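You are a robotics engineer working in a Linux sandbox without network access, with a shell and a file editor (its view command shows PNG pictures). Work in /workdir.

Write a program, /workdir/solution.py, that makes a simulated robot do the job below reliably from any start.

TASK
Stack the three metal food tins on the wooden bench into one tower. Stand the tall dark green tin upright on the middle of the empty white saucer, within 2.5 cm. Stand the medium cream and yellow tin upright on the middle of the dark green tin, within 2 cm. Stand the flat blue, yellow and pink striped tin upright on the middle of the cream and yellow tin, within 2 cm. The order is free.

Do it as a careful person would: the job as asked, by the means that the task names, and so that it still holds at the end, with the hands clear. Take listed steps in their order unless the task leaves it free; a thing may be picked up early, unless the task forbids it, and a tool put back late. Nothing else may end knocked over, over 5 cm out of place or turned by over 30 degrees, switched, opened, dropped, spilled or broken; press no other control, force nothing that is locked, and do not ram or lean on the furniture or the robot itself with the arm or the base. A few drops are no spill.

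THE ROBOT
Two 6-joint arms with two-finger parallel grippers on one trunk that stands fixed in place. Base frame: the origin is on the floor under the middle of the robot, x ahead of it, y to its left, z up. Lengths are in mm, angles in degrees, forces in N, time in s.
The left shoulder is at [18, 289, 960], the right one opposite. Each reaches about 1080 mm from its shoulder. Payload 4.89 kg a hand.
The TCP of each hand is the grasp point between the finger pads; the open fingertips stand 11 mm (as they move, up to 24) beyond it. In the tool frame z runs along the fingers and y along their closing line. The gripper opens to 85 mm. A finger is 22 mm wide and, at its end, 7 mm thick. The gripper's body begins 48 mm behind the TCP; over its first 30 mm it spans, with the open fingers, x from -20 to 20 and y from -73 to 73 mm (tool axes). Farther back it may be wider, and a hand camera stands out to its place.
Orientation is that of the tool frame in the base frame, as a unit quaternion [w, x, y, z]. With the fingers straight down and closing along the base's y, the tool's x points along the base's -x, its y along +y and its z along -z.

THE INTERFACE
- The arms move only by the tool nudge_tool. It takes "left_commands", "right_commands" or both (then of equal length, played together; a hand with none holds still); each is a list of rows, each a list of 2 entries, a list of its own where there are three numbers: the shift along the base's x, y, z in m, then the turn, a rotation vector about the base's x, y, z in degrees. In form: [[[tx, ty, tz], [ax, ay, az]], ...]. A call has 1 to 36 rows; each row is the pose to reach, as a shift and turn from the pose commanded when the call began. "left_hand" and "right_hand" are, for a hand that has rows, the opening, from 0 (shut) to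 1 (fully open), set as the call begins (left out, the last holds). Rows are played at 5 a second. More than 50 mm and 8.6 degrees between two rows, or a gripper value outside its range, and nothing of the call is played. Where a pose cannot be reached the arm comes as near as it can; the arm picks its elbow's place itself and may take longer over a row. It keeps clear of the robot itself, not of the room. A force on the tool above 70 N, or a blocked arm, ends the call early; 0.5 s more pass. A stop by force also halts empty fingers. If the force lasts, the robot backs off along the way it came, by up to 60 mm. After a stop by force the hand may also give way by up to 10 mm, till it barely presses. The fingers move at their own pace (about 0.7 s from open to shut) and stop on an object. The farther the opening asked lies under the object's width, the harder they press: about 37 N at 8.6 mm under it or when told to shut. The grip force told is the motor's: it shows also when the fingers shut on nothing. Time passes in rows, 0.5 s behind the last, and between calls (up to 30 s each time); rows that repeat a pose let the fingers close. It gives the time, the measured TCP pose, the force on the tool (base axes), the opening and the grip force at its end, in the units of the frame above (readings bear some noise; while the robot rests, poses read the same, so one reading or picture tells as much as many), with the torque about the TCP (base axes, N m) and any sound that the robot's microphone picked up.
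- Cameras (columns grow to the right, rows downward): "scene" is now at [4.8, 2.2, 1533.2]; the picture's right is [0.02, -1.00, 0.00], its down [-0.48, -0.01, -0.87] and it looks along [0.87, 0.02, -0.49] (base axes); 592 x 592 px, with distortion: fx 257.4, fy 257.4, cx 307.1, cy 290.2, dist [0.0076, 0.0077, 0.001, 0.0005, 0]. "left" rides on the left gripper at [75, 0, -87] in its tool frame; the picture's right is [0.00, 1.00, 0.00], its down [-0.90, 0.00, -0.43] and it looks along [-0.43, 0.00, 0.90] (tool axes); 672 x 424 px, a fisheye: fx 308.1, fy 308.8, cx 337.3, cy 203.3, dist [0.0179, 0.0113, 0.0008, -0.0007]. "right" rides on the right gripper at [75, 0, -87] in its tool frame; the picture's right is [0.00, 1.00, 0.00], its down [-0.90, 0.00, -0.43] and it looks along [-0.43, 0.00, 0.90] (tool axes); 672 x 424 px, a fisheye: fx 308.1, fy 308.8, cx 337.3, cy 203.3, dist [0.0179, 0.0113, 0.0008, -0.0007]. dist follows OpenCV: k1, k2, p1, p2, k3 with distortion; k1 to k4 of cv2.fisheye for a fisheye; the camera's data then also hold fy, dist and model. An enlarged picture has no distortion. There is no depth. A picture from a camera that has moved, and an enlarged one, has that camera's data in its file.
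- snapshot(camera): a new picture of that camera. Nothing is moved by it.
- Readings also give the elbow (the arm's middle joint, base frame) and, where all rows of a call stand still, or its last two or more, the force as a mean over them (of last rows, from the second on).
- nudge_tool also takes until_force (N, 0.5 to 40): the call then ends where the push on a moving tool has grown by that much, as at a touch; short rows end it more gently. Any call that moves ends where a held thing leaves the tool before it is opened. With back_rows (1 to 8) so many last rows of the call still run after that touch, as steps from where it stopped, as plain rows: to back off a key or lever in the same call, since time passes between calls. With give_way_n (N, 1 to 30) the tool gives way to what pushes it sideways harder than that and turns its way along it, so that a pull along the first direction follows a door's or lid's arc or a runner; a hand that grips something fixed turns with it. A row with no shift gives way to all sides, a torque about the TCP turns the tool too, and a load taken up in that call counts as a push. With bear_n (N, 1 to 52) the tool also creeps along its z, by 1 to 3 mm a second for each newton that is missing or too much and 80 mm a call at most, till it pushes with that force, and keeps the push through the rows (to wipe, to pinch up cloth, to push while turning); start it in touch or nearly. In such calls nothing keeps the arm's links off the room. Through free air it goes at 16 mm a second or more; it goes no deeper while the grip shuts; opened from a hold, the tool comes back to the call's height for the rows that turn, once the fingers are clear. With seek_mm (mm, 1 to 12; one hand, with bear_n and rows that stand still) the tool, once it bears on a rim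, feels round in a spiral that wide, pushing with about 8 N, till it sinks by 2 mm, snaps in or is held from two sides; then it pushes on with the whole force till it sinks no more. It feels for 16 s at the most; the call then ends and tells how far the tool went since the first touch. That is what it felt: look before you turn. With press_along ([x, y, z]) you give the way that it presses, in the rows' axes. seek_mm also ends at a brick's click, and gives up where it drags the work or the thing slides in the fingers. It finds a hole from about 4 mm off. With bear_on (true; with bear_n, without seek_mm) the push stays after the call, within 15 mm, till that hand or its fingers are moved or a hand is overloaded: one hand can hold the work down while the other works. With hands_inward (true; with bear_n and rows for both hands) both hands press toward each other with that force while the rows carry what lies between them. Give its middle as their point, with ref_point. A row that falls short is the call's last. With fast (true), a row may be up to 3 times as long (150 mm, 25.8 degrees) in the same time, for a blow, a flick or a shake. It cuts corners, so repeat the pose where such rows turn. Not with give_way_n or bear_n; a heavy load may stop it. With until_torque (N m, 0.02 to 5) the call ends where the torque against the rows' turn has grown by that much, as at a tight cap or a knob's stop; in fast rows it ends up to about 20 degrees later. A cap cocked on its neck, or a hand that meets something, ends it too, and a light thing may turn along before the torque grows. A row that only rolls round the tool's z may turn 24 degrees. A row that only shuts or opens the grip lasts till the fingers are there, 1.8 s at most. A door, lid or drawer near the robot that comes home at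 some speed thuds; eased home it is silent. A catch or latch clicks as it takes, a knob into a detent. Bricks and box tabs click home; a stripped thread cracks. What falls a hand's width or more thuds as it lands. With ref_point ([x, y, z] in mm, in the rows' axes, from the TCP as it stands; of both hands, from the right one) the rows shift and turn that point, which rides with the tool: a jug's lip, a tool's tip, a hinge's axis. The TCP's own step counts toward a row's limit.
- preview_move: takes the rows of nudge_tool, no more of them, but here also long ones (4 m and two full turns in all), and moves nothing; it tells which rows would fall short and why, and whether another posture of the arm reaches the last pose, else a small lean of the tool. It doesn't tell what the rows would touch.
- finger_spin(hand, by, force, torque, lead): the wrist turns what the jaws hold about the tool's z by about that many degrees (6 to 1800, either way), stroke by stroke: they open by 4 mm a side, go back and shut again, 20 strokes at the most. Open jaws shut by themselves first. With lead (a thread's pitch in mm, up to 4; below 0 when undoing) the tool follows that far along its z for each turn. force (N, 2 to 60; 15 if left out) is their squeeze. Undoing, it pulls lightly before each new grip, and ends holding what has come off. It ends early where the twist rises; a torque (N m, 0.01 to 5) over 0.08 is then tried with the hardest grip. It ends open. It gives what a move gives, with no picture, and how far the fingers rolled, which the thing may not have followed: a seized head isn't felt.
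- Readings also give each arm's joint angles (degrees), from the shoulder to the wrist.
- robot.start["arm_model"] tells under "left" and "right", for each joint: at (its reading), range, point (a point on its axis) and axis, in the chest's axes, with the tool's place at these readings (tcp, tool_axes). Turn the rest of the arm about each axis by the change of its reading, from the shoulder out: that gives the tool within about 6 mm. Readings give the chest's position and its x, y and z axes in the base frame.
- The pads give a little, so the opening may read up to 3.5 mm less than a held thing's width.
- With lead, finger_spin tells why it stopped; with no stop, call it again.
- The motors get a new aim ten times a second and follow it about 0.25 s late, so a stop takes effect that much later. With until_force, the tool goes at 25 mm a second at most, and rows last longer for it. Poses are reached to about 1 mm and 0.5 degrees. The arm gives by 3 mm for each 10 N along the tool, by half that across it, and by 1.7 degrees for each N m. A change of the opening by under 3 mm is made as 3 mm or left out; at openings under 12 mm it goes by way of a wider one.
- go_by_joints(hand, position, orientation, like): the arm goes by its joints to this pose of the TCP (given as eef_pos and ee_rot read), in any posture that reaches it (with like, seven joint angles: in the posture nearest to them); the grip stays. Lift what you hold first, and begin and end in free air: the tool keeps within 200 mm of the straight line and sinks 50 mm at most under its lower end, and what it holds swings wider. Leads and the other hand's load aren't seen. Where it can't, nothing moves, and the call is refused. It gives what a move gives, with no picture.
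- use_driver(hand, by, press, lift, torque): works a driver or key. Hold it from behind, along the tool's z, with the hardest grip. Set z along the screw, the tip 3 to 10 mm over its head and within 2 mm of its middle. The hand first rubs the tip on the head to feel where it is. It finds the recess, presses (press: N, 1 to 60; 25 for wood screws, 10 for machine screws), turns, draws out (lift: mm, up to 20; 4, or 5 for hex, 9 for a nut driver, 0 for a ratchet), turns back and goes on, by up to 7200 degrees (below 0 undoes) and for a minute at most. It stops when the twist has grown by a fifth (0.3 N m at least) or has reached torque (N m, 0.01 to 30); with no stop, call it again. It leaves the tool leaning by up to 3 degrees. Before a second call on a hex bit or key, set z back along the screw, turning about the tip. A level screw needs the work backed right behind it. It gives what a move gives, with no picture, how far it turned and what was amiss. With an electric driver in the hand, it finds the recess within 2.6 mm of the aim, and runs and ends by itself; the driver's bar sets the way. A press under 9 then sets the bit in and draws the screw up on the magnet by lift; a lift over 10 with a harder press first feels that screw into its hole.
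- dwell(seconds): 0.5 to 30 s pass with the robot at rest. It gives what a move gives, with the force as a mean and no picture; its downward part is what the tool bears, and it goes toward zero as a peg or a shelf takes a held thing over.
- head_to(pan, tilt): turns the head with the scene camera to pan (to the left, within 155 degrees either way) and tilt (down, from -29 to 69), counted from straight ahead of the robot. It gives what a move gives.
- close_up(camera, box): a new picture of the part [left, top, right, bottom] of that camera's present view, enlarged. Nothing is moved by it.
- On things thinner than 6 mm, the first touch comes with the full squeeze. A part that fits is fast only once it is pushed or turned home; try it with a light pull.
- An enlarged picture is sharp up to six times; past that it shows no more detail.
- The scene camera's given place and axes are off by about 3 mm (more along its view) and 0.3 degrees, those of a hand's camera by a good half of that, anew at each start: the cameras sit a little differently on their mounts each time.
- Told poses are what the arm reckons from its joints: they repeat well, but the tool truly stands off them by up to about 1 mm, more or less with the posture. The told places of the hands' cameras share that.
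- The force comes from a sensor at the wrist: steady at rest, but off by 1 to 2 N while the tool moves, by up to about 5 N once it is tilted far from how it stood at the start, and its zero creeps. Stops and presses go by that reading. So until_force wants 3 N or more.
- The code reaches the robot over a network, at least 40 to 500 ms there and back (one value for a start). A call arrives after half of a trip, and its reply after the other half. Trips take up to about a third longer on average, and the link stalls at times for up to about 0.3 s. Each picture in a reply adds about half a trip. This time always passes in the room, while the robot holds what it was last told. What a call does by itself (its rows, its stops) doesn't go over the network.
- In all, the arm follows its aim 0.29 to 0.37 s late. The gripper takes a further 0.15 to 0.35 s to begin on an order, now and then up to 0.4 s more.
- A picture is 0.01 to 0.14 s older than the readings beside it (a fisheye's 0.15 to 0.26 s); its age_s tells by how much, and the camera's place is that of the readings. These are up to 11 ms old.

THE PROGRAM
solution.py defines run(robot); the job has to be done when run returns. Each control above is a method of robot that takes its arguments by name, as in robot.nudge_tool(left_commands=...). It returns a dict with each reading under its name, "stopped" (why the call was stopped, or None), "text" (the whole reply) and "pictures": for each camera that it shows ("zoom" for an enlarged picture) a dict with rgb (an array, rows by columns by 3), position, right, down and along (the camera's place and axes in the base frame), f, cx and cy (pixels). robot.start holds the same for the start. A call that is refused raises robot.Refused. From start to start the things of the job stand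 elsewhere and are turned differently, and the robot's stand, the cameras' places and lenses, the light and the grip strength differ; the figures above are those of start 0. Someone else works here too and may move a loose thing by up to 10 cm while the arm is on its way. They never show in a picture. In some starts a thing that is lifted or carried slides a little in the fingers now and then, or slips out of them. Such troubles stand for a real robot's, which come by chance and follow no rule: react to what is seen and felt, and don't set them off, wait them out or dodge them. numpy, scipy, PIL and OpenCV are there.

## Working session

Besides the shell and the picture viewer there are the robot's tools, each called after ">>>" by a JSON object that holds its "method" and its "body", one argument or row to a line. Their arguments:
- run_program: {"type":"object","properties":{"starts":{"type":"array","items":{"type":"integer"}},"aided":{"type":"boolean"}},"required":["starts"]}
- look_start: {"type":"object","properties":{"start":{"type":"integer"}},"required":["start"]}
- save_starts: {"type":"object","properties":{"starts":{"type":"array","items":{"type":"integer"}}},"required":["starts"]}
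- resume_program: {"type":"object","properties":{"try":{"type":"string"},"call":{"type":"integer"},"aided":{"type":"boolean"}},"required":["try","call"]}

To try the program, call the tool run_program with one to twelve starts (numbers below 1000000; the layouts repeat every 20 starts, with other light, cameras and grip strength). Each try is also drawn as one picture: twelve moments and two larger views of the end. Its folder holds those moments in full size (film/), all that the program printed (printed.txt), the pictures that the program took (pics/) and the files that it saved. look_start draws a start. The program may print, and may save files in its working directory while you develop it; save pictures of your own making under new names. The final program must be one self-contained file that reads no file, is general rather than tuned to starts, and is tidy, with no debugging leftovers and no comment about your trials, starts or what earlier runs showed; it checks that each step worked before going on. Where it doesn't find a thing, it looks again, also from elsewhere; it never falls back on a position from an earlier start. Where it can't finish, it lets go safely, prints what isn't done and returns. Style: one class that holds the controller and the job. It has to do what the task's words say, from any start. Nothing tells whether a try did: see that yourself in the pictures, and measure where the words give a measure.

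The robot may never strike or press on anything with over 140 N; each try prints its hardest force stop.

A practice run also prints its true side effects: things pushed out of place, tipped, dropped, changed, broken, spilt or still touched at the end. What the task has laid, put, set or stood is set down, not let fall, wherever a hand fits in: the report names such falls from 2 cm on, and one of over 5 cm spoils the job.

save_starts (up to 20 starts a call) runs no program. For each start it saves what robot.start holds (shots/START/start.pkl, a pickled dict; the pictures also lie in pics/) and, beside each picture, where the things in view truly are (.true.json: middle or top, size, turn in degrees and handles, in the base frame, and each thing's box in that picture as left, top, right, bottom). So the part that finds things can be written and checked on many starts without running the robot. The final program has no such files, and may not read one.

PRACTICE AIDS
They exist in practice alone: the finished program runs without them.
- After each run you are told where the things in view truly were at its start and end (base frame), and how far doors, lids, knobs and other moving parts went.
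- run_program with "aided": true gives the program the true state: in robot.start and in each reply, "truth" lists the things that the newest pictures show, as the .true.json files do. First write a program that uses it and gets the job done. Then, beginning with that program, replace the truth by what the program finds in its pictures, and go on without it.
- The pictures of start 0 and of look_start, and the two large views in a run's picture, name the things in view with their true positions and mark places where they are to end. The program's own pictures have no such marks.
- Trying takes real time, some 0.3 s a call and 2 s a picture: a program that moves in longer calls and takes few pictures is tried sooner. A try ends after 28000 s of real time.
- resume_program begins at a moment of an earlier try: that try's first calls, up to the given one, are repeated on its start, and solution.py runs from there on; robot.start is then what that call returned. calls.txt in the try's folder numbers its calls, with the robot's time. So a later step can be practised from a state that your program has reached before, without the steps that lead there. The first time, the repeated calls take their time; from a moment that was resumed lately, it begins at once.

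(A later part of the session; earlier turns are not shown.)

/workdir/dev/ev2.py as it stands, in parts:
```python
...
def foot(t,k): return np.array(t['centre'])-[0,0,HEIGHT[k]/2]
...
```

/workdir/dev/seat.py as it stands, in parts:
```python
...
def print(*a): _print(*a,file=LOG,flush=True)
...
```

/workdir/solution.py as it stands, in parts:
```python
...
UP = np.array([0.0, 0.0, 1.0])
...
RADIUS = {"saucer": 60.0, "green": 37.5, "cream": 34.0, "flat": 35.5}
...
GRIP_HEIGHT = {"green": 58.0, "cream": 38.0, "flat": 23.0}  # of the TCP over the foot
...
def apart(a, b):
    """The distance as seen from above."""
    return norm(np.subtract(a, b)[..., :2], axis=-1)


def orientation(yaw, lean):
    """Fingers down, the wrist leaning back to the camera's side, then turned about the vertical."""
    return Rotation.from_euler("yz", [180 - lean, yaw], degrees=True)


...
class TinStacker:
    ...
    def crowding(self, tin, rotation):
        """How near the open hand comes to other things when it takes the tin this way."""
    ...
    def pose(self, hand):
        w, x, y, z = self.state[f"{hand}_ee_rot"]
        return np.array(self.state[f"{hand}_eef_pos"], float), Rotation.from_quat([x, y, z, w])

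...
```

View /workdir/runs/009_start105/film.png

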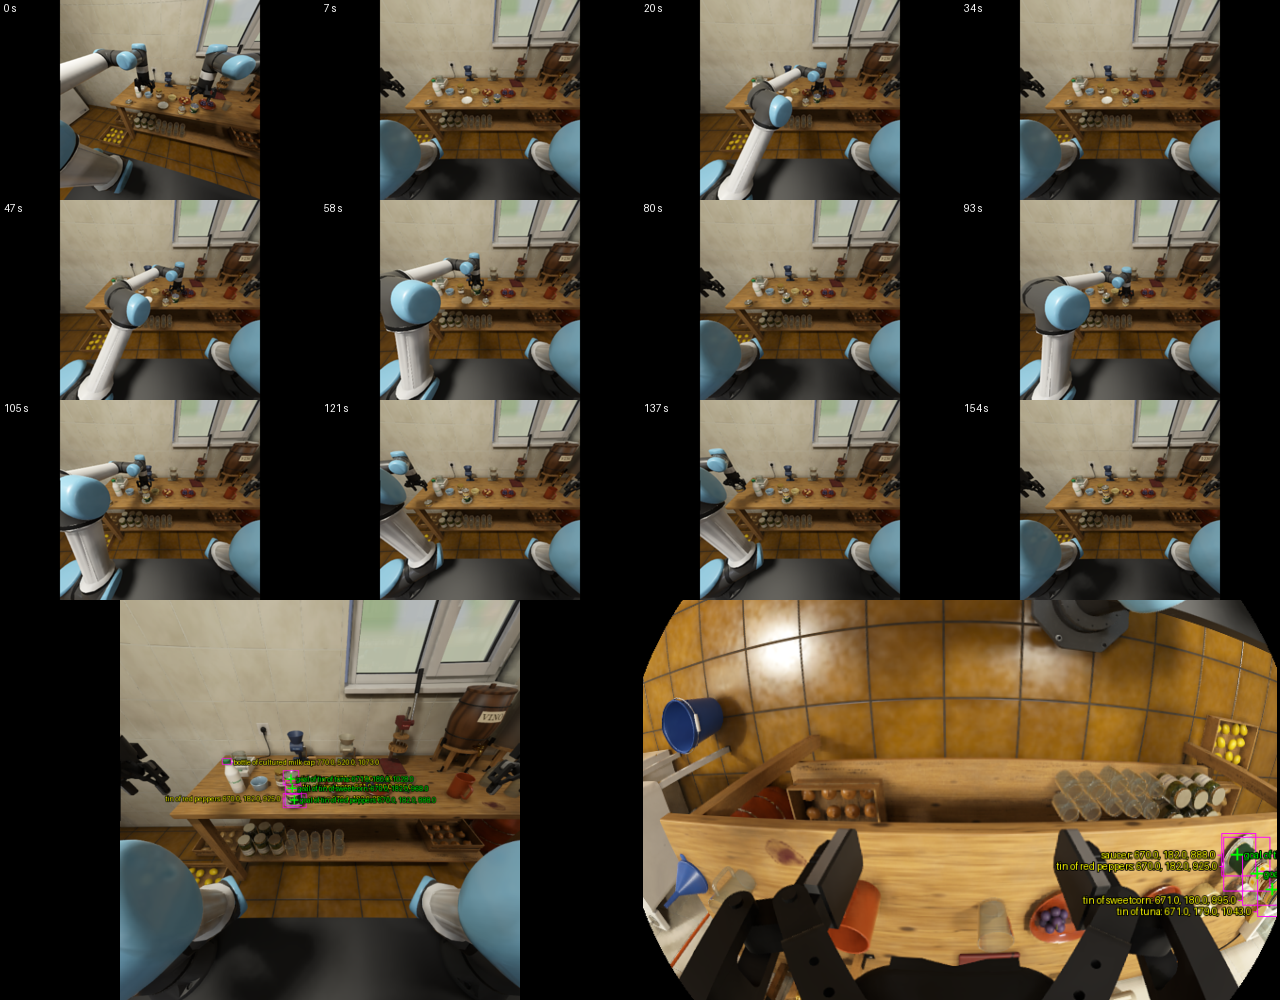

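```bash
cd /workdir; ls runs/009_start105; cut -c1-170 runs/009_start105/calls.txt | sed -n 1,48p; ls runs/009_start105/pics | head -20
```

```text
calls.txt
film
film.png
pics
printed.txt
solution.py
1 1.2 s head_to
2 1.3 s snapshot
3 3.7 s nudge_tool
4 6.8 s nudge_tool
5 6.8 s close_up
6 7.0 s close_up
7 7.1 s close_up
8 14.4 s nudge_tool
9 14.5 s snapshot
10 18.5 s nudge_tool
11 18.6 s snapshot
12 19.8 s nudge_tool
13 19.8 s snapshot
14 23.4 s nudge_tool
15 25.3 s nudge_tool
16 25.4 s snapshot
17 27.2 s nudge_tool
18 29.7 s nudge_tool
19 34.4 s nudge_tool
20 34.5 s close_up
21 34.7 s close_up
22 34.8 s close_up
23 41.7 s nudge_tool
24 41.8 s snapshot
25 46.0 s nudge_tool
26 46.1 s snapshot
27 47.2 s nudge_tool
28 47.3 s snapshot
29 51.1 s nudge_tool
30 53.0 s nudge_tool
31 53.1 s snapshot
32 55.2 s nudge_tool
33 58.0 s nudge_tool
34 58.0 s snapshot
35 60.2 s nudge_tool
36 60.3 s close_up
37 66.8 s nudge_tool
38 72.3 s nudge_tool
39 75.2 s nudge_tool
40 76.9 s nudge_tool
41 80.4 s nudge_tool
42 80.5 s close_up
43 80.6 s close_up
44 80.8 s close_up
45 87.5 s nudge_tool
46 87.5 s snapshot
47 91.7 s nudge_tool
48 91.8 s snapshot
000_left.json
000_left.png
000_right.json
000_right.png
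000_scene.json
000_scene.png
002_scene.json
002_scene.png
006_zoom.json
006_zoom.png
007_zoom.json
007_zoom.png
008_zoom.json
008_zoom.png
011_left.json
011_left.png
013_left.json
013_left.png
016_left.json
016_left.png
```

>>> {"method": "run_program", "body": {
  "starts": [121,122,124,126,127,128,129,130,131,132,133,134]
}}

```text
start 121: the program ran to its end; ended at 138 s after 73 calls; force stops 0; side effects: none; picture: runs/010_start121/film.png
truly, at the start (base frame, mm): tin of red peppers middle [620.0, -249.0, 920.0], turned 83.0 degrees; saucer middle [630.0, 20.0, 888.0], turned 180.0 degrees; tin of sweetcorn middle [626.0, -148.0, 910.0], turned -157.0 degrees; tin of tuna middle [667.0, 370.0, 898.0], turned -108.0 degrees; lid of the almonds jar middle [760.0, 100.0, 994.0], turned -90.0 degrees; jar of almonds middle [760.0, 100.0, 939.0], turned -90.0 degrees; almond dish middle [760.0, 240.0, 903.0], turned 180.0 degrees; dry crust middle [731.0, -210.0, 898.0], turned -180.0 degrees; dry crust middle [770.0, -234.0, 897.0], turned -179.0 degrees; bunch of grapes middle [750.0, -413.0, 907.0], turned 180.0 degrees; crust dish middle [760.0, -210.0, 889.0], turned 180.0 degrees; dry crust middle [776.0, -184.0, 898.0], turned -180.0 degrees; bottle of cultured milk cap middle [770.0, 470.0, 1073.0], turned -90.0 degrees; grape dish middle [750.0, -450.0, 891.0], turned 180.0 degrees; crumb dish middle [760.0, -60.0, 903.0], turned 180.0 degrees; bunch of grapes middle [750.0, -488.0, 907.0], turned 180.0 degrees
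truly, at the end (base frame, mm): tin of red peppers middle [630.0, 19.0, 925.0], turned 53.0 degrees; saucer middle [630.0, 19.0, 888.0], turned 168.0 degrees; tin of sweetcorn middle [630.0, 18.0, 995.0], turned -156.0 degrees; tin of tuna middle [630.0, 17.0, 1043.0], turned -108.0 degrees; bottle of cultured milk cap middle [770.0, 470.0, 1073.0], turned -90.0 degrees
truly, parts that move: bread grater crank turns from 0 (shut) to 360 (open) degrees: 0 at the start, 0 to 0 on the way, 0 at the end; almond mill crank turns from 0 (shut) to 360 (open) degrees: 0 at the start, 0 to 0 on the way, 0 at the end; yoghurt maker start button slides from 0 (shut) to 3 (open) mm: -0 at the start, -0 to -0 on the way, -0 at the end
The green tin stands on the saucer, 4 mm off its middle.
The cream tin stands on the green tin, 2 mm off its middle.
The striped tin stands on the cream tin, 2 mm off its middle.

start 122: the program ran to its end; ended at 156 s after 81 calls; force stops 0; side effects: none; picture: runs/010_start122/film.png
truly, at the start (base frame, mm): tin of red peppers middle [623.0, -297.0, 920.0], turned -158.0 degrees; saucer middle [634.0, -27.0, 888.0], turned 90.0 degrees; tin of sweetcorn middle [613.0, -153.0, 910.0], turned 47.0 degrees; tin of tuna middle [609.0, 249.0, 898.0], turned 3.0 degrees
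truly, at the end (base frame, mm): tin of red peppers middle [634.0, -29.0, 925.0], turned -154.0 degrees; saucer middle [634.0, -29.0, 888.0], turned 88.0 degrees; tin of sweetcorn middle [635.0, -32.0, 995.0], turned 17.0 degrees; tin of tuna middle [634.0, -31.0, 1043.0], turned 3.0 degrees; bottle of cultured milk cap middle [770.0, 470.0, 1073.0], turned -90.0 degrees
truly, parts that move: bread grater crank turns from 0 (shut) to 360 (open) degrees: 0 at the start, 0 to 0 on the way, 0 at the end; grape press ram slides from 0 (shut) to 62 (open) mm: -0 at the start, -0 to -0 on the way, -0 at the end; almond mill crank turns from 0 (shut) to 360 (open) degrees: 0 at the start, 0 to 0 on the way, 0 at the end; yoghurt maker start button slides from 0 (shut) to 3 (open) mm: -0 at the start, -0 to -0 on the way, -0 at the end
Trying again: the green tin is no longer where it was.
The green tin stands on the saucer, 3 mm off its middle.
The cream tin stands on the green tin, 3 mm off its middle.
The striped tin stands on the cream tin, 2 mm off its middle.

start 124: the program ran to its end; ended at 151 s after 71 calls; force stops 0; side effects: none; picture: runs/010_start124/film.png
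truly, at the start (base frame, mm): tin of red peppers middle [670.0, -346.0, 920.0], turned -61.0 degrees; saucer middle [665.0, 36.0, 888.0], turned 26.0 degrees; tin of sweetcorn middle [621.0, -103.0, 910.0], turned -175.0 degrees; tin of tuna middle [656.0, 183.0, 898.0], turned -131.0 degrees; bunch of grapes middle [824.0, -412.0, 907.0], turned 180.0 degrees; bunch of grapes middle [824.0, -487.0, 907.0], turned 180.0 degrees; grape dish middle [824.0, -450.0, 891.0], turned 180.0 degrees; small glass middle [794.0, -620.0, 925.0], turned -180.0 degrees; dry crust middle [805.0, -210.0, 898.0], turned -180.0 degrees; dry crust middle [844.0, -233.0, 897.0], turned -179.0 degrees; crust dish middle [834.0, -210.0, 889.0], turned 180.0 degrees; dry crust middle [850.0, -184.0, 898.0], turned -180.0 degrees
truly, at the end (base frame, mm): tin of red peppers middle [666.0, 34.0, 925.0], turned -62.0 degrees; saucer middle [666.0, 34.0, 888.0], turned 19.0 degrees; tin of sweetcorn middle [666.0, 30.0, 995.0], turned -174.0 degrees; tin of tuna middle [666.0, 30.0, 1043.0], turned -131.0 degrees; bottle of cultured milk cap middle [770.0, 470.0, 1073.0], turned -90.0 degrees
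truly, parts that move: bread grater crank turns from 0 (shut) to 360 (open) degrees: 0 at the start, 0 to 0 on the way, 0 at the end; grape press ram slides from 0 (shut) to 62 (open) mm: -0 at the start, -0 to -0 on the way, -0 at the end; yoghurt maker start button slides from 0 (shut) to 3 (open) mm: -0 at the start, -0 to -0 on the way, -0 at the end; almond mill crank turns from 0 (shut) to 360 (open) degrees: 0 at the start, 0 to 0 on the way, 0 at the end
The green tin stands on the saucer, 3 mm off its middle.
The cream tin stands on the green tin, 4 mm off its middle.
The striped tin stands on the cream tin, 2 mm off its middle.

start 126: the program ran to its end; ended at 166 s after 87 calls; force stops 0; side effects: none; picture: runs/010_start126/film.png
truly, at the start (base frame, mm): tin of red peppers middle [632.0, -263.0, 920.0], turned 76.0 degrees; saucer middle [641.0, 55.0, 888.0], turned 64.0 degrees; tin of sweetcorn middle [616.0, -122.0, 910.0], turned -177.0 degrees; tin of tuna middle [637.0, 255.0, 898.0], turned -30.0 degrees; lid of the almonds jar middle [800.0, 119.0, 994.0], turned -90.0 degrees; jar of almonds middle [800.0, 119.0, 939.0], turned -90.0 degrees; dry crust middle [771.0, -191.0, 898.0], turned -180.0 degrees
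truly, at the end (base frame, mm): tin of red peppers middle [640.0, 54.0, 925.0], turned 77.0 degrees; saucer middle [640.0, 54.0, 888.0], turned 67.0 degrees; tin of sweetcorn middle [641.0, 53.0, 995.0], turned -172.0 degrees; tin of tuna middle [641.0, 53.0, 1043.0], turned -29.0 degrees; bottle of cultured milk cap middle [770.0, 520.0, 1073.0], turned -90.0 degrees
truly, parts that move: bread grater crank turns from 0 (shut) to 360 (open) degrees: 0 at the start, 0 to 0 on the way, 0 at the end; almond mill crank turns from 0 (shut) to 360 (open) degrees: 0 at the start, 0 to 0 on the way, 0 at the end; yoghurt maker start button slides from 0 (shut) to 3 (open) mm: -0 at the start, -0 to -0 on the way, -0 at the end
Trying again: the striped tin slipped out of the fingers.
The green tin stands on the saucer, 4 mm off its middle.
The cream tin stands on the green tin, 0 mm off its middle.
The striped tin stands on the cream tin, 0 mm off its middle.

start 127: the program ran to its end; ended at 124 s after 71 calls; force stops 0; side effects: none; picture: runs/010_start127/film.png
truly, at the start (base frame, mm): tin of red peppers middle [646.0, -258.0, 920.0], turned -85.0 degrees; saucer middle [666.0, 124.0, 888.0], turned 94.0 degrees; tin of sweetcorn middle [634.0, -7.0, 910.0], turned -132.0 degrees; tin of tuna middle [623.0, 316.0, 898.0], turned 90.0 degrees; lid of the almonds jar middle [800.0, 266.0, 994.0], turned -90.0 degrees; jar of almonds middle [800.0, 266.0, 939.0], turned -90.0 degrees; crumb dish middle [800.0, 106.0, 903.0], turned 180.0 degrees; almond dish middle [800.0, 406.0, 903.0], turned 180.0 degrees; bunch of grapes middle [790.0, -247.0, 907.0], turned 180.0 degrees; bunch of grapes middle [790.0, -322.0, 907.0], turned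 180.0 degrees; bottle of cultured milk cap middle [770.0, 570.0, 1073.0], turned -90.0 degrees; grape dish middle [790.0, -284.0, 891.0], turned 180.0 degrees; small glass middle [760.0, -454.0, 925.0], turned 180.0 degrees; bottle of cultured milk middle [770.0, 570.0, 979.0], turned -90.0 degrees; dry crust middle [771.0, -44.0, 898.0], turned -180.0 degrees; dry crust middle [816.0, -18.0, 898.0], turned -180.0 degrees
truly, at the end (base frame, mm): tin of red peppers middle [666.0, 123.0, 925.0], turned -84.0 degrees; saucer middle [666.0, 123.0, 888.0], turned 85.0 degrees; tin of sweetcorn middle [666.0, 123.0, 995.0], turned -147.0 degrees; tin of tuna middle [666.0, 125.0, 1043.0], turned 90.0 degrees; bottle of cultured milk cap middle [770.0, 570.0, 1073.0], turned -90.0 degrees
truly, parts that move: bread grater crank turns from 0 (shut) to 360 (open) degrees: 0 at the start, 0 to 0 on the way, 0 at the end; grape press ram slides from 0 (shut) to 62 (open) mm: -0 at the start, -0 to -0 on the way, -0 at the end; almond mill crank turns from 0 (shut) to 360 (open) degrees: 0 at the start, 0 to 0 on the way, 0 at the end; yoghurt maker start button slides from 0 (shut) to 3 (open) mm: -0 at the start, -0 to -0 on the way, -0 at the end
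The green tin stands on the saucer, 3 mm off its middle.
The cream tin stands on the green tin, 1 mm off its middle.
The striped tin stands on the cream tin, 4 mm off its middle.

start 128: the program ran to its end; ended at 125 s after 71 calls; force stops 0; side effects: none; picture: runs/010_start128/film.png
truly, at the start (base frame, mm): tin of red peppers middle [643.0, -273.0, 920.0], turned 115.0 degrees; saucer middle [670.0, -37.0, 888.0], turned -180.0 degrees; tin of sweetcorn middle [649.0, -158.0, 910.0], turned 124.0 degrees; tin of tuna middle [641.0, 137.0, 898.0], turned -33.0 degrees; lid of the almonds jar middle [800.0, 43.0, 994.0], turned -90.0 degrees; jar of almonds middle [800.0, 43.0, 939.0], turned -90.0 degrees; almond dish middle [800.0, 183.0, 903.0], turned -180.0 degrees; bunch of grapes middle [790.0, -469.0, 907.0], turned 180.0 degrees; bunch of grapes middle [790.0, -544.0, 907.0], turned 180.0 degrees; grape dish middle [790.0, -507.0, 891.0], turned 180.0 degrees; bottle of cultured milk cap middle [770.0, 470.0, 1073.0], turned -90.0 degrees; small glass middle [760.0, -677.0, 925.0], turned -180.0 degrees; dry crust middle [771.0, -267.0, 898.0], turned -180.0 degrees; dry crust middle [810.0, -290.0, 897.0], turned -179.0 degrees; clay wine jug middle [709.0, -770.0, 940.0], turned -180.0 degrees; crust dish middle [800.0, -267.0, 889.0], turned 180.0 degrees
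truly, at the end (base frame, mm): tin of red peppers middle [669.0, -38.0, 925.0], turned 117.0 degrees; saucer middle [670.0, -38.0, 888.0], turned -180.0 degrees; tin of sweetcorn middle [671.0, -40.0, 995.0], turned 80.0 degrees; tin of tuna middle [671.0, -38.0, 1043.0], turned -34.0 degrees; bottle of cultured milk cap middle [770.0, 470.0, 1073.0], turned -90.0 degrees
truly, parts that move: bread grater crank turns from 0 (shut) to 360 (open) degrees: 0 at the start, 0 to 0 on the way, 0 at the end; almond mill crank turns from 0 (shut) to 360 (open) degrees: 0 at the start, 0 to 0 on the way, 0 at the end
The green tin stands on the saucer, 2 mm off its middle.
The cream tin stands on the green tin, 3 mm off its middle.
The striped tin stands on the cream tin, 2 mm off its middle.

start 129: the program ran to its end; ended at 153 s after 87 calls; force stops 0; side effects: none; picture: runs/010_start129/film.png
truly, at the start (base frame, mm): tin of red peppers middle [687.0, -421.0, 920.0], turned 168.0 degrees; saucer middle [720.0, 135.0, 888.0], turned 180.0 degrees; tin of sweetcorn middle [687.0, -69.0, 910.0], turned -67.0 degrees; tin of tuna middle [688.0, 435.0, 898.0], turned 5.0 degrees; lid of the almonds jar middle [850.0, 215.0, 994.0], turned -90.0 degrees; jar of almonds middle [850.0, 215.0, 939.0], turned -90.0 degrees; almond dish middle [850.0, 355.0, 903.0], turned 180.0 degrees; bottle of cultured milk cap middle [820.0, 520.0, 1073.0], turned -90.0 degrees; crumb dish middle [850.0, 55.0, 903.0], turned 180.0 degrees; bunch of grapes middle [840.0, -298.0, 907.0], turned 180.0 degrees
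truly, at the end (base frame, mm): tin of red peppers middle [720.0, 134.0, 925.0], turned -161.0 degrees; saucer middle [720.0, 134.0, 888.0], turned 171.0 degrees; tin of sweetcorn middle [720.0, 131.0, 995.0], turned -67.0 degrees; tin of tuna middle [719.0, 131.0, 1043.0], turned 9.0 degrees
truly, parts that move: grape press ram slides from 0 (shut) to 62 (open) mm: -0 at the start, -0 to -0 on the way, -0 at the end; bread grater crank turns from 0 (shut) to 360 (open) degrees: 0 at the start, 0 to 0 on the way, 0 at the end; almond mill crank turns from 0 (shut) to 360 (open) degrees: 0 at the start, 0 to 0 on the way, 0 at the end; yoghurt maker start button slides from 0 (shut) to 3 (open) mm: -0 at the start, -0 to -0 on the way, -0 at the end
Trying again: the striped tin slipped out of the fingers.
The green tin stands on the saucer, 3 mm off its middle.
The cream tin stands on the green tin, 4 mm off its middle.
The striped tin stands on the cream tin, 1 mm off its middle.

start 130: the program ran to its end; ended at 152 s after 80 calls; force stops 0; side effects: none; picture: runs/010_start130/film.png
truly, at the start (base frame, mm): tin of red peppers middle [671.0, -284.0, 920.0], turned 135.0 degrees; saucer middle [720.0, 197.0, 888.0], turned -180.0 degrees; tin of sweetcorn middle [701.0, 24.0, 910.0], turned -55.0 degrees; tin of tuna middle [675.0, 551.0, 898.0], turned -84.0 degrees; lid of the almonds jar middle [850.0, 277.0, 994.0], turned -90.0 degrees; jar of almonds middle [850.0, 277.0, 939.0], turned -90.0 degrees; bottle of cultured milk cap middle [820.0, 520.0, 1073.0], turned -90.0 degrees
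truly, at the end (base frame, mm): tin of red peppers middle [720.0, 195.0, 925.0], turned 165.0 degrees; saucer middle [720.0, 195.0, 888.0], turned 175.0 degrees; tin of sweetcorn middle [720.0, 197.0, 995.0], turned -54.0 degrees; tin of tuna middle [719.0, 198.0, 1043.0], turned -83.0 degrees
truly, parts that move: bread grater crank turns from 0 (shut) to 360 (open) degrees: 0 at the start, 0 to 0 on the way, 0 at the end; grape press ram slides from 0 (shut) to 62 (open) mm: -0 at the start, -0 to -0 on the way, -0 at the end; almond mill crank turns from 0 (shut) to 360 (open) degrees: 0 at the start, 0 to 0 on the way, 0 at the end; yoghurt maker start button slides from 0 (shut) to 3 (open) mm: -0 at the start, -0 to -0 on the way, -0 at the end
Trying again: the cream tin is no longer where it was.
The green tin stands on the saucer, 4 mm off its middle.
The cream tin stands on the green tin, 2 mm off its middle.
The striped tin stands on the cream tin, 1 mm off its middle.

start 131: the program ran to its end; ended at 157 s after 80 calls; force stops 0; side effects: none; picture: runs/010_start131/film.png
truly, at the start (base frame, mm): tin of red peppers middle [690.0, -396.0, 920.0], turned 87.0 degrees; saucer middle [697.0, 43.0, 888.0], turned -35.0 degrees; tin of sweetcorn middle [686.0, -180.0, 910.0], turned -89.0 degrees; tin of tuna middle [663.0, 290.0, 898.0], turned 108.0 degrees
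truly, at the end (base frame, mm): tin of red peppers middle [694.0, 43.0, 925.0], turned 86.0 degrees; saucer middle [694.0, 43.0, 888.0], turned -31.0 degrees; tin of sweetcorn middle [695.0, 46.0, 995.0], turned -88.0 degrees; tin of tuna middle [696.0, 46.0, 1043.0], turned 108.0 degrees
truly, parts that move: grape press ram slides from 0 (shut) to 62 (open) mm: -0 at the start, -0 to -0 on the way, -0 at the end; bread grater crank turns from 0 (shut) to 360 (open) degrees: 0 at the start, 0 to 0 on the way, 0 at the end; yoghurt maker start button slides from 0 (shut) to 3 (open) mm: -0 at the start, -0 to -0 on the way, -0 at the end
Trying again: the cream tin is no longer where it was.
The green tin stands on the saucer, 4 mm off its middle.
The cream tin stands on the green tin, 3 mm off its middle.
The striped tin stands on the cream tin, 3 mm off its middle.

start 132: the program ran to its end; ended at 127 s after 71 calls; force stops 0; side effects: none; picture: runs/010_start132/film.png
truly, at the start (base frame, mm): tin of red peppers middle [673.0, -259.0, 920.0], turned -123.0 degrees; saucer middle [695.0, 107.0, 888.0], turned -22.0 degrees; tin of sweetcorn middle [665.0, -72.0, 910.0], turned 31.0 degrees; tin of tuna middle [676.0, 361.0, 898.0], turned 31.0 degrees; lid of the almonds jar middle [850.0, 204.0, 994.0], turned -90.0 degrees; jar of almonds middle [850.0, 204.0, 939.0], turned -90.0 degrees; bottle of cultured milk cap middle [820.0, 520.0, 1073.0], turned -90.0 degrees; almond dish middle [850.0, 344.0, 903.0], turned 180.0 degrees; crumb dish middle [850.0, 44.0, 903.0], turned 180.0 degrees
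truly, at the end (base frame, mm): tin of red peppers middle [693.0, 107.0, 925.0], turned -123.0 degrees; saucer middle [693.0, 107.0, 888.0], turned -26.0 degrees; tin of sweetcorn middle [694.0, 106.0, 995.0], turned 31.0 degrees; tin of tuna middle [695.0, 107.0, 1043.0], turned 31.0 degrees
truly, parts that move: bread grater crank turns from 0 (shut) to 360 (open) degrees: 0 at the start, 0 to 0 on the way, 0 at the end; grape press ram slides from 0 (shut) to 62 (open) mm: -0 at the start, -0 to -0 on the way, -0 at the end; almond mill crank turns from 0 (shut) to 360 (open) degrees: 0 at the start, 0 to 0 on the way, 0 at the end; yoghurt maker start button slides from 0 (shut) to 3 (open) mm: -0 at the start, -0 to -0 on the way, -0 at the end
The green tin stands on the saucer, 2 mm off its middle.
The cream tin stands on the green tin, 2 mm off its middle.
The striped tin stands on the cream tin, 4 mm off its middle.

start 133: the program ran to its end; ended at 173 s after 81 calls; force stops 0; side effects: none; picture: runs/010_start133/film.png
truly, at the start (base frame, mm): tin of red peppers middle [682.0, -518.0, 920.0], turned 106.0 degrees; saucer middle [685.0, -1.0, 888.0], turned -11.0 degrees; tin of sweetcorn middle [719.0, -297.0, 910.0], turned -104.0 degrees; tin of tuna middle [747.0, 129.0, 898.0], turned -96.0 degrees; bunch of grapes middle [840.0, -405.0, 907.0], turned 180.0 degrees; bunch of grapes middle [840.0, -480.0, 907.0], turned 180.0 degrees; small glass middle [810.0, -613.0, 925.0], turned -180.0 degrees; grape dish middle [840.0, -443.0, 891.0], turned 180.0 degrees; lid of the almonds jar middle [850.0, 107.0, 994.0], turned -90.0 degrees; clay wine jug middle [759.0, -720.0, 940.0], turned -180.0 degrees
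truly, at the end (base frame, mm): tin of red peppers middle [686.0, -2.0, 925.0], turned 106.0 degrees; saucer middle [686.0, -2.0, 888.0], turned -12.0 degrees; tin of sweetcorn middle [687.0, -3.0, 995.0], turned -102.0 degrees; tin of tuna middle [687.0, -4.0, 1043.0], turned -96.0 degrees
truly, parts that move: grape press ram slides from 0 (shut) to 62 (open) mm: -0 at the start, -0 to -0 on the way, -0 at the end; wine cask tap turns from 0 (shut) to 90 (open) degrees: 0 at the start, 0 to 0 on the way, 0 at the end; bread grater crank turns from 0 (shut) to 360 (open) degrees: 0 at the start, 0 to 0 on the way, 0 at the end; almond mill crank turns from 0 (shut) to 360 (open) degrees: 0 at the start, 0 to 0 on the way, 0 at the end
Trying again: the cream tin is no longer where it was.
The green tin stands on the saucer, 5 mm off its middle.
The cream tin stands on the green tin, 2 mm off its middle.
The striped tin stands on the cream tin, 1 mm off its middle.

start 134: the program ran to its end; ended at 141 s after 71 calls; force stops 0; side effects: none; picture: runs/010_start134/film.png
truly, at the start (base frame, mm): tin of red peppers middle [621.0, -354.0, 920.0], turned 68.0 degrees; saucer middle [637.0, -54.0, 888.0], turned 77.0 degrees; tin of sweetcorn middle [661.0, -199.0, 910.0], turned 147.0 degrees; tin of tuna middle [637.0, 398.0, 898.0], turned -61.0 degrees; bunch of grapes middle [790.0, -423.0, 907.0], turned 180.0 degrees; bunch of grapes middle [790.0, -498.0, 907.0], turned 180.0 degrees; grape dish middle [790.0, -460.0, 891.0], turned 180.0 degrees; dry crust middle [771.0, -220.0, 898.0], turned -180.0 degrees; small glass middle [760.0, -630.0, 925.0], turned 180.0 degrees; lid of the almonds jar middle [800.0, 90.0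, 994.0], turned -90.0 degrees; dry crust middle [810.0, -244.0, 897.0], turned -179.0 degrees; crust dish middle [800.0, -220.0, 889.0], turned 180.0 degrees; dry crust middle [816.0, -194.0, 898.0], turned -180.0 degrees; clay wine jug middle [709.0, -720.0, 940.0], turned 180.0 degrees
truly, at the end (base frame, mm): tin of red peppers middle [637.0, -53.0, 925.0], turned 67.0 degrees; saucer middle [637.0, -53.0, 888.0], turned 76.0 degrees; tin of sweetcorn middle [637.0, -52.0, 995.0], turned 147.0 degrees; tin of tuna middle [637.0, -52.0, 1043.0], turned -61.0 degrees; bottle of cultured milk cap middle [770.0, 520.0, 1073.0], turned -90.0 degrees
truly, parts that move: grape press ram slides from 0 (shut) to 62 (open) mm: -0 at the start, -0 to -0 on the way, -0 at the end; bread grater crank turns from 0 (shut) to 360 (open) degrees: 0 at the start, 0 to 0 on the way, 0 at the end; almond mill crank turns from 0 (shut) to 360 (open) degrees: 0 at the start, 0 to 0 on the way, 0 at the end; yoghurt maker start button slides from 0 (shut) to 3 (open) mm: -0 at the start, -0 to -0 on the way, -0 at the end
The green tin stands on the saucer, 4 mm off its middle.
The cream tin stands on the green tin, 2 mm off its middle.
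The striped tin stands on the cream tin, 1 mm off its middle.
```

```bash
cd /workdir; cp solution.py dev/main.py; cat > dev/logsuffix.py <<'E'


_LOG = open('log.txt', 'w')
def _log(*a): print(*a, file=_LOG, flush=True)
_fits = []
_best_fit = best_fit
def best_fit(view, name, centre, span, covered=False):
    r = _best_fit(view, name, centre, span, covered); _fits.append((name, covered, r[0], r[1])); return r
class Logged(TinStacker):
    def play(self, hand, rows, **o):
        held = self.held; p0 = self.pose(hand)[0]
        try: return super().play(hand, rows, **o)
        finally:
            s = self.state; p = self.pose(hand)[0]
            _log(f"{s['t']:6.1f} play {hand} n={len(rows)} {p.round(1).tolist()} err {norm(p0+np.array(rows[-1][0])*1000-p):.1f} w {s[hand+'_width']} f {s[hand+'_force']} {list(o)} {held[1] if held else ''} {(s['stopped'] or '')[:75]} {s.get('heard') or ''}")
            if held and not self.held: _log('SLIP', held[1], (p - held[2] - GRIP_HEIGHT[held[1]] * UP).round().tolist())
    def survey(self):
        _fits.clear(); super().survey(); out = []
        for k in RADIUS:
            F = [f for f in _fits if f[0] == k]; t = self.things.get(k)
            good = [f for f in F if t is not None and norm(f[3] - t) < 1e-6]; bad = [f[2] for f in F if t is None or norm(f[3] - t) > 30]
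            _log('SURVEY', k, 'covered' if good and good[0][1] else 'open', f"{max([g[2] for g in good], default=0):.2f} {max(bad, default=0):.2f}", None if t is None else t.tolist())
    def look(self, hand, name, expected, tol):
        r = super().look(hand, name, expected, tol); f = _fits[-1]
        _log('LOOK', name, 'beside' if self.held else 'grip' if self.state[hand+'_width'] < 80 else 'tol%d' % tol, f"{f[2]:.2f} {apart(f[3], expected):.1f}", r is not None); return r
    def glance(self, name):
        r = super().glance(name); f = _fits[-1]
        _log('GLANCE', name, 'x', f"{f[2]:.2f} {apart(f[3], self.things[name]):.1f}", r is not None); return r
    def take(self, hand, tin, yaw, lean):
        _log('TAKE', hand, tin, yaw, lean, round(float(self.crowding(tin, orientation(yaw, lean))), 1)); super().take(hand, tin, yaw, lean)
    def set_down(self, hand, tin, foot):
        _log('SET', tin, foot.tolist()); super().set_down(hand, tin, foot)
def run(robot):
    Logged(robot).run()
E
cat dev/main.py dev/logsuffix.py > solution.py
cat > dev/stats.py <<'E'
import sys,glob,numpy as np
S={}
for pat in sys.argv[1:]:
  for f in sorted(glob.glob(f'/workdir/runs/{pat}*/log.txt')):
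    for l in open(f):
        w=l.split()
        if w[0]=='SLIP': print(f.split('/')[-2],l.strip())
        if w[0]=='TAKE' and (abs(int(w[3]))>45 or float(w[5])>3): print(f.split('/')[-2],l.strip())
        if w[0] in('SURVEY','LOOK','GLANCE'):
            if w[0]!='SURVEY' and w[5]=='False' or w[-1]=='None': print(f.split('/')[-2],l.strip()); continue
            S.setdefault(' '.join(w[:3]),[]).append((float(w[3]),float(w[4]),f.split('/')[-2]))
for k,v in sorted(S.items()):
    a=np.array([x[:2] for x in v]); print(f"{k:24s} n={len(a):3d} score min {a[:,0].min():.2f} med {np.median(a[:,0]):.2f} | {'false' if k[0]=='S' else 'shift'} max {a[:,1].max():.2f} med {np.median(a[:,1]):.2f}",v[a[:,0].argmin()][2])
E
```

```text
(no output)
```

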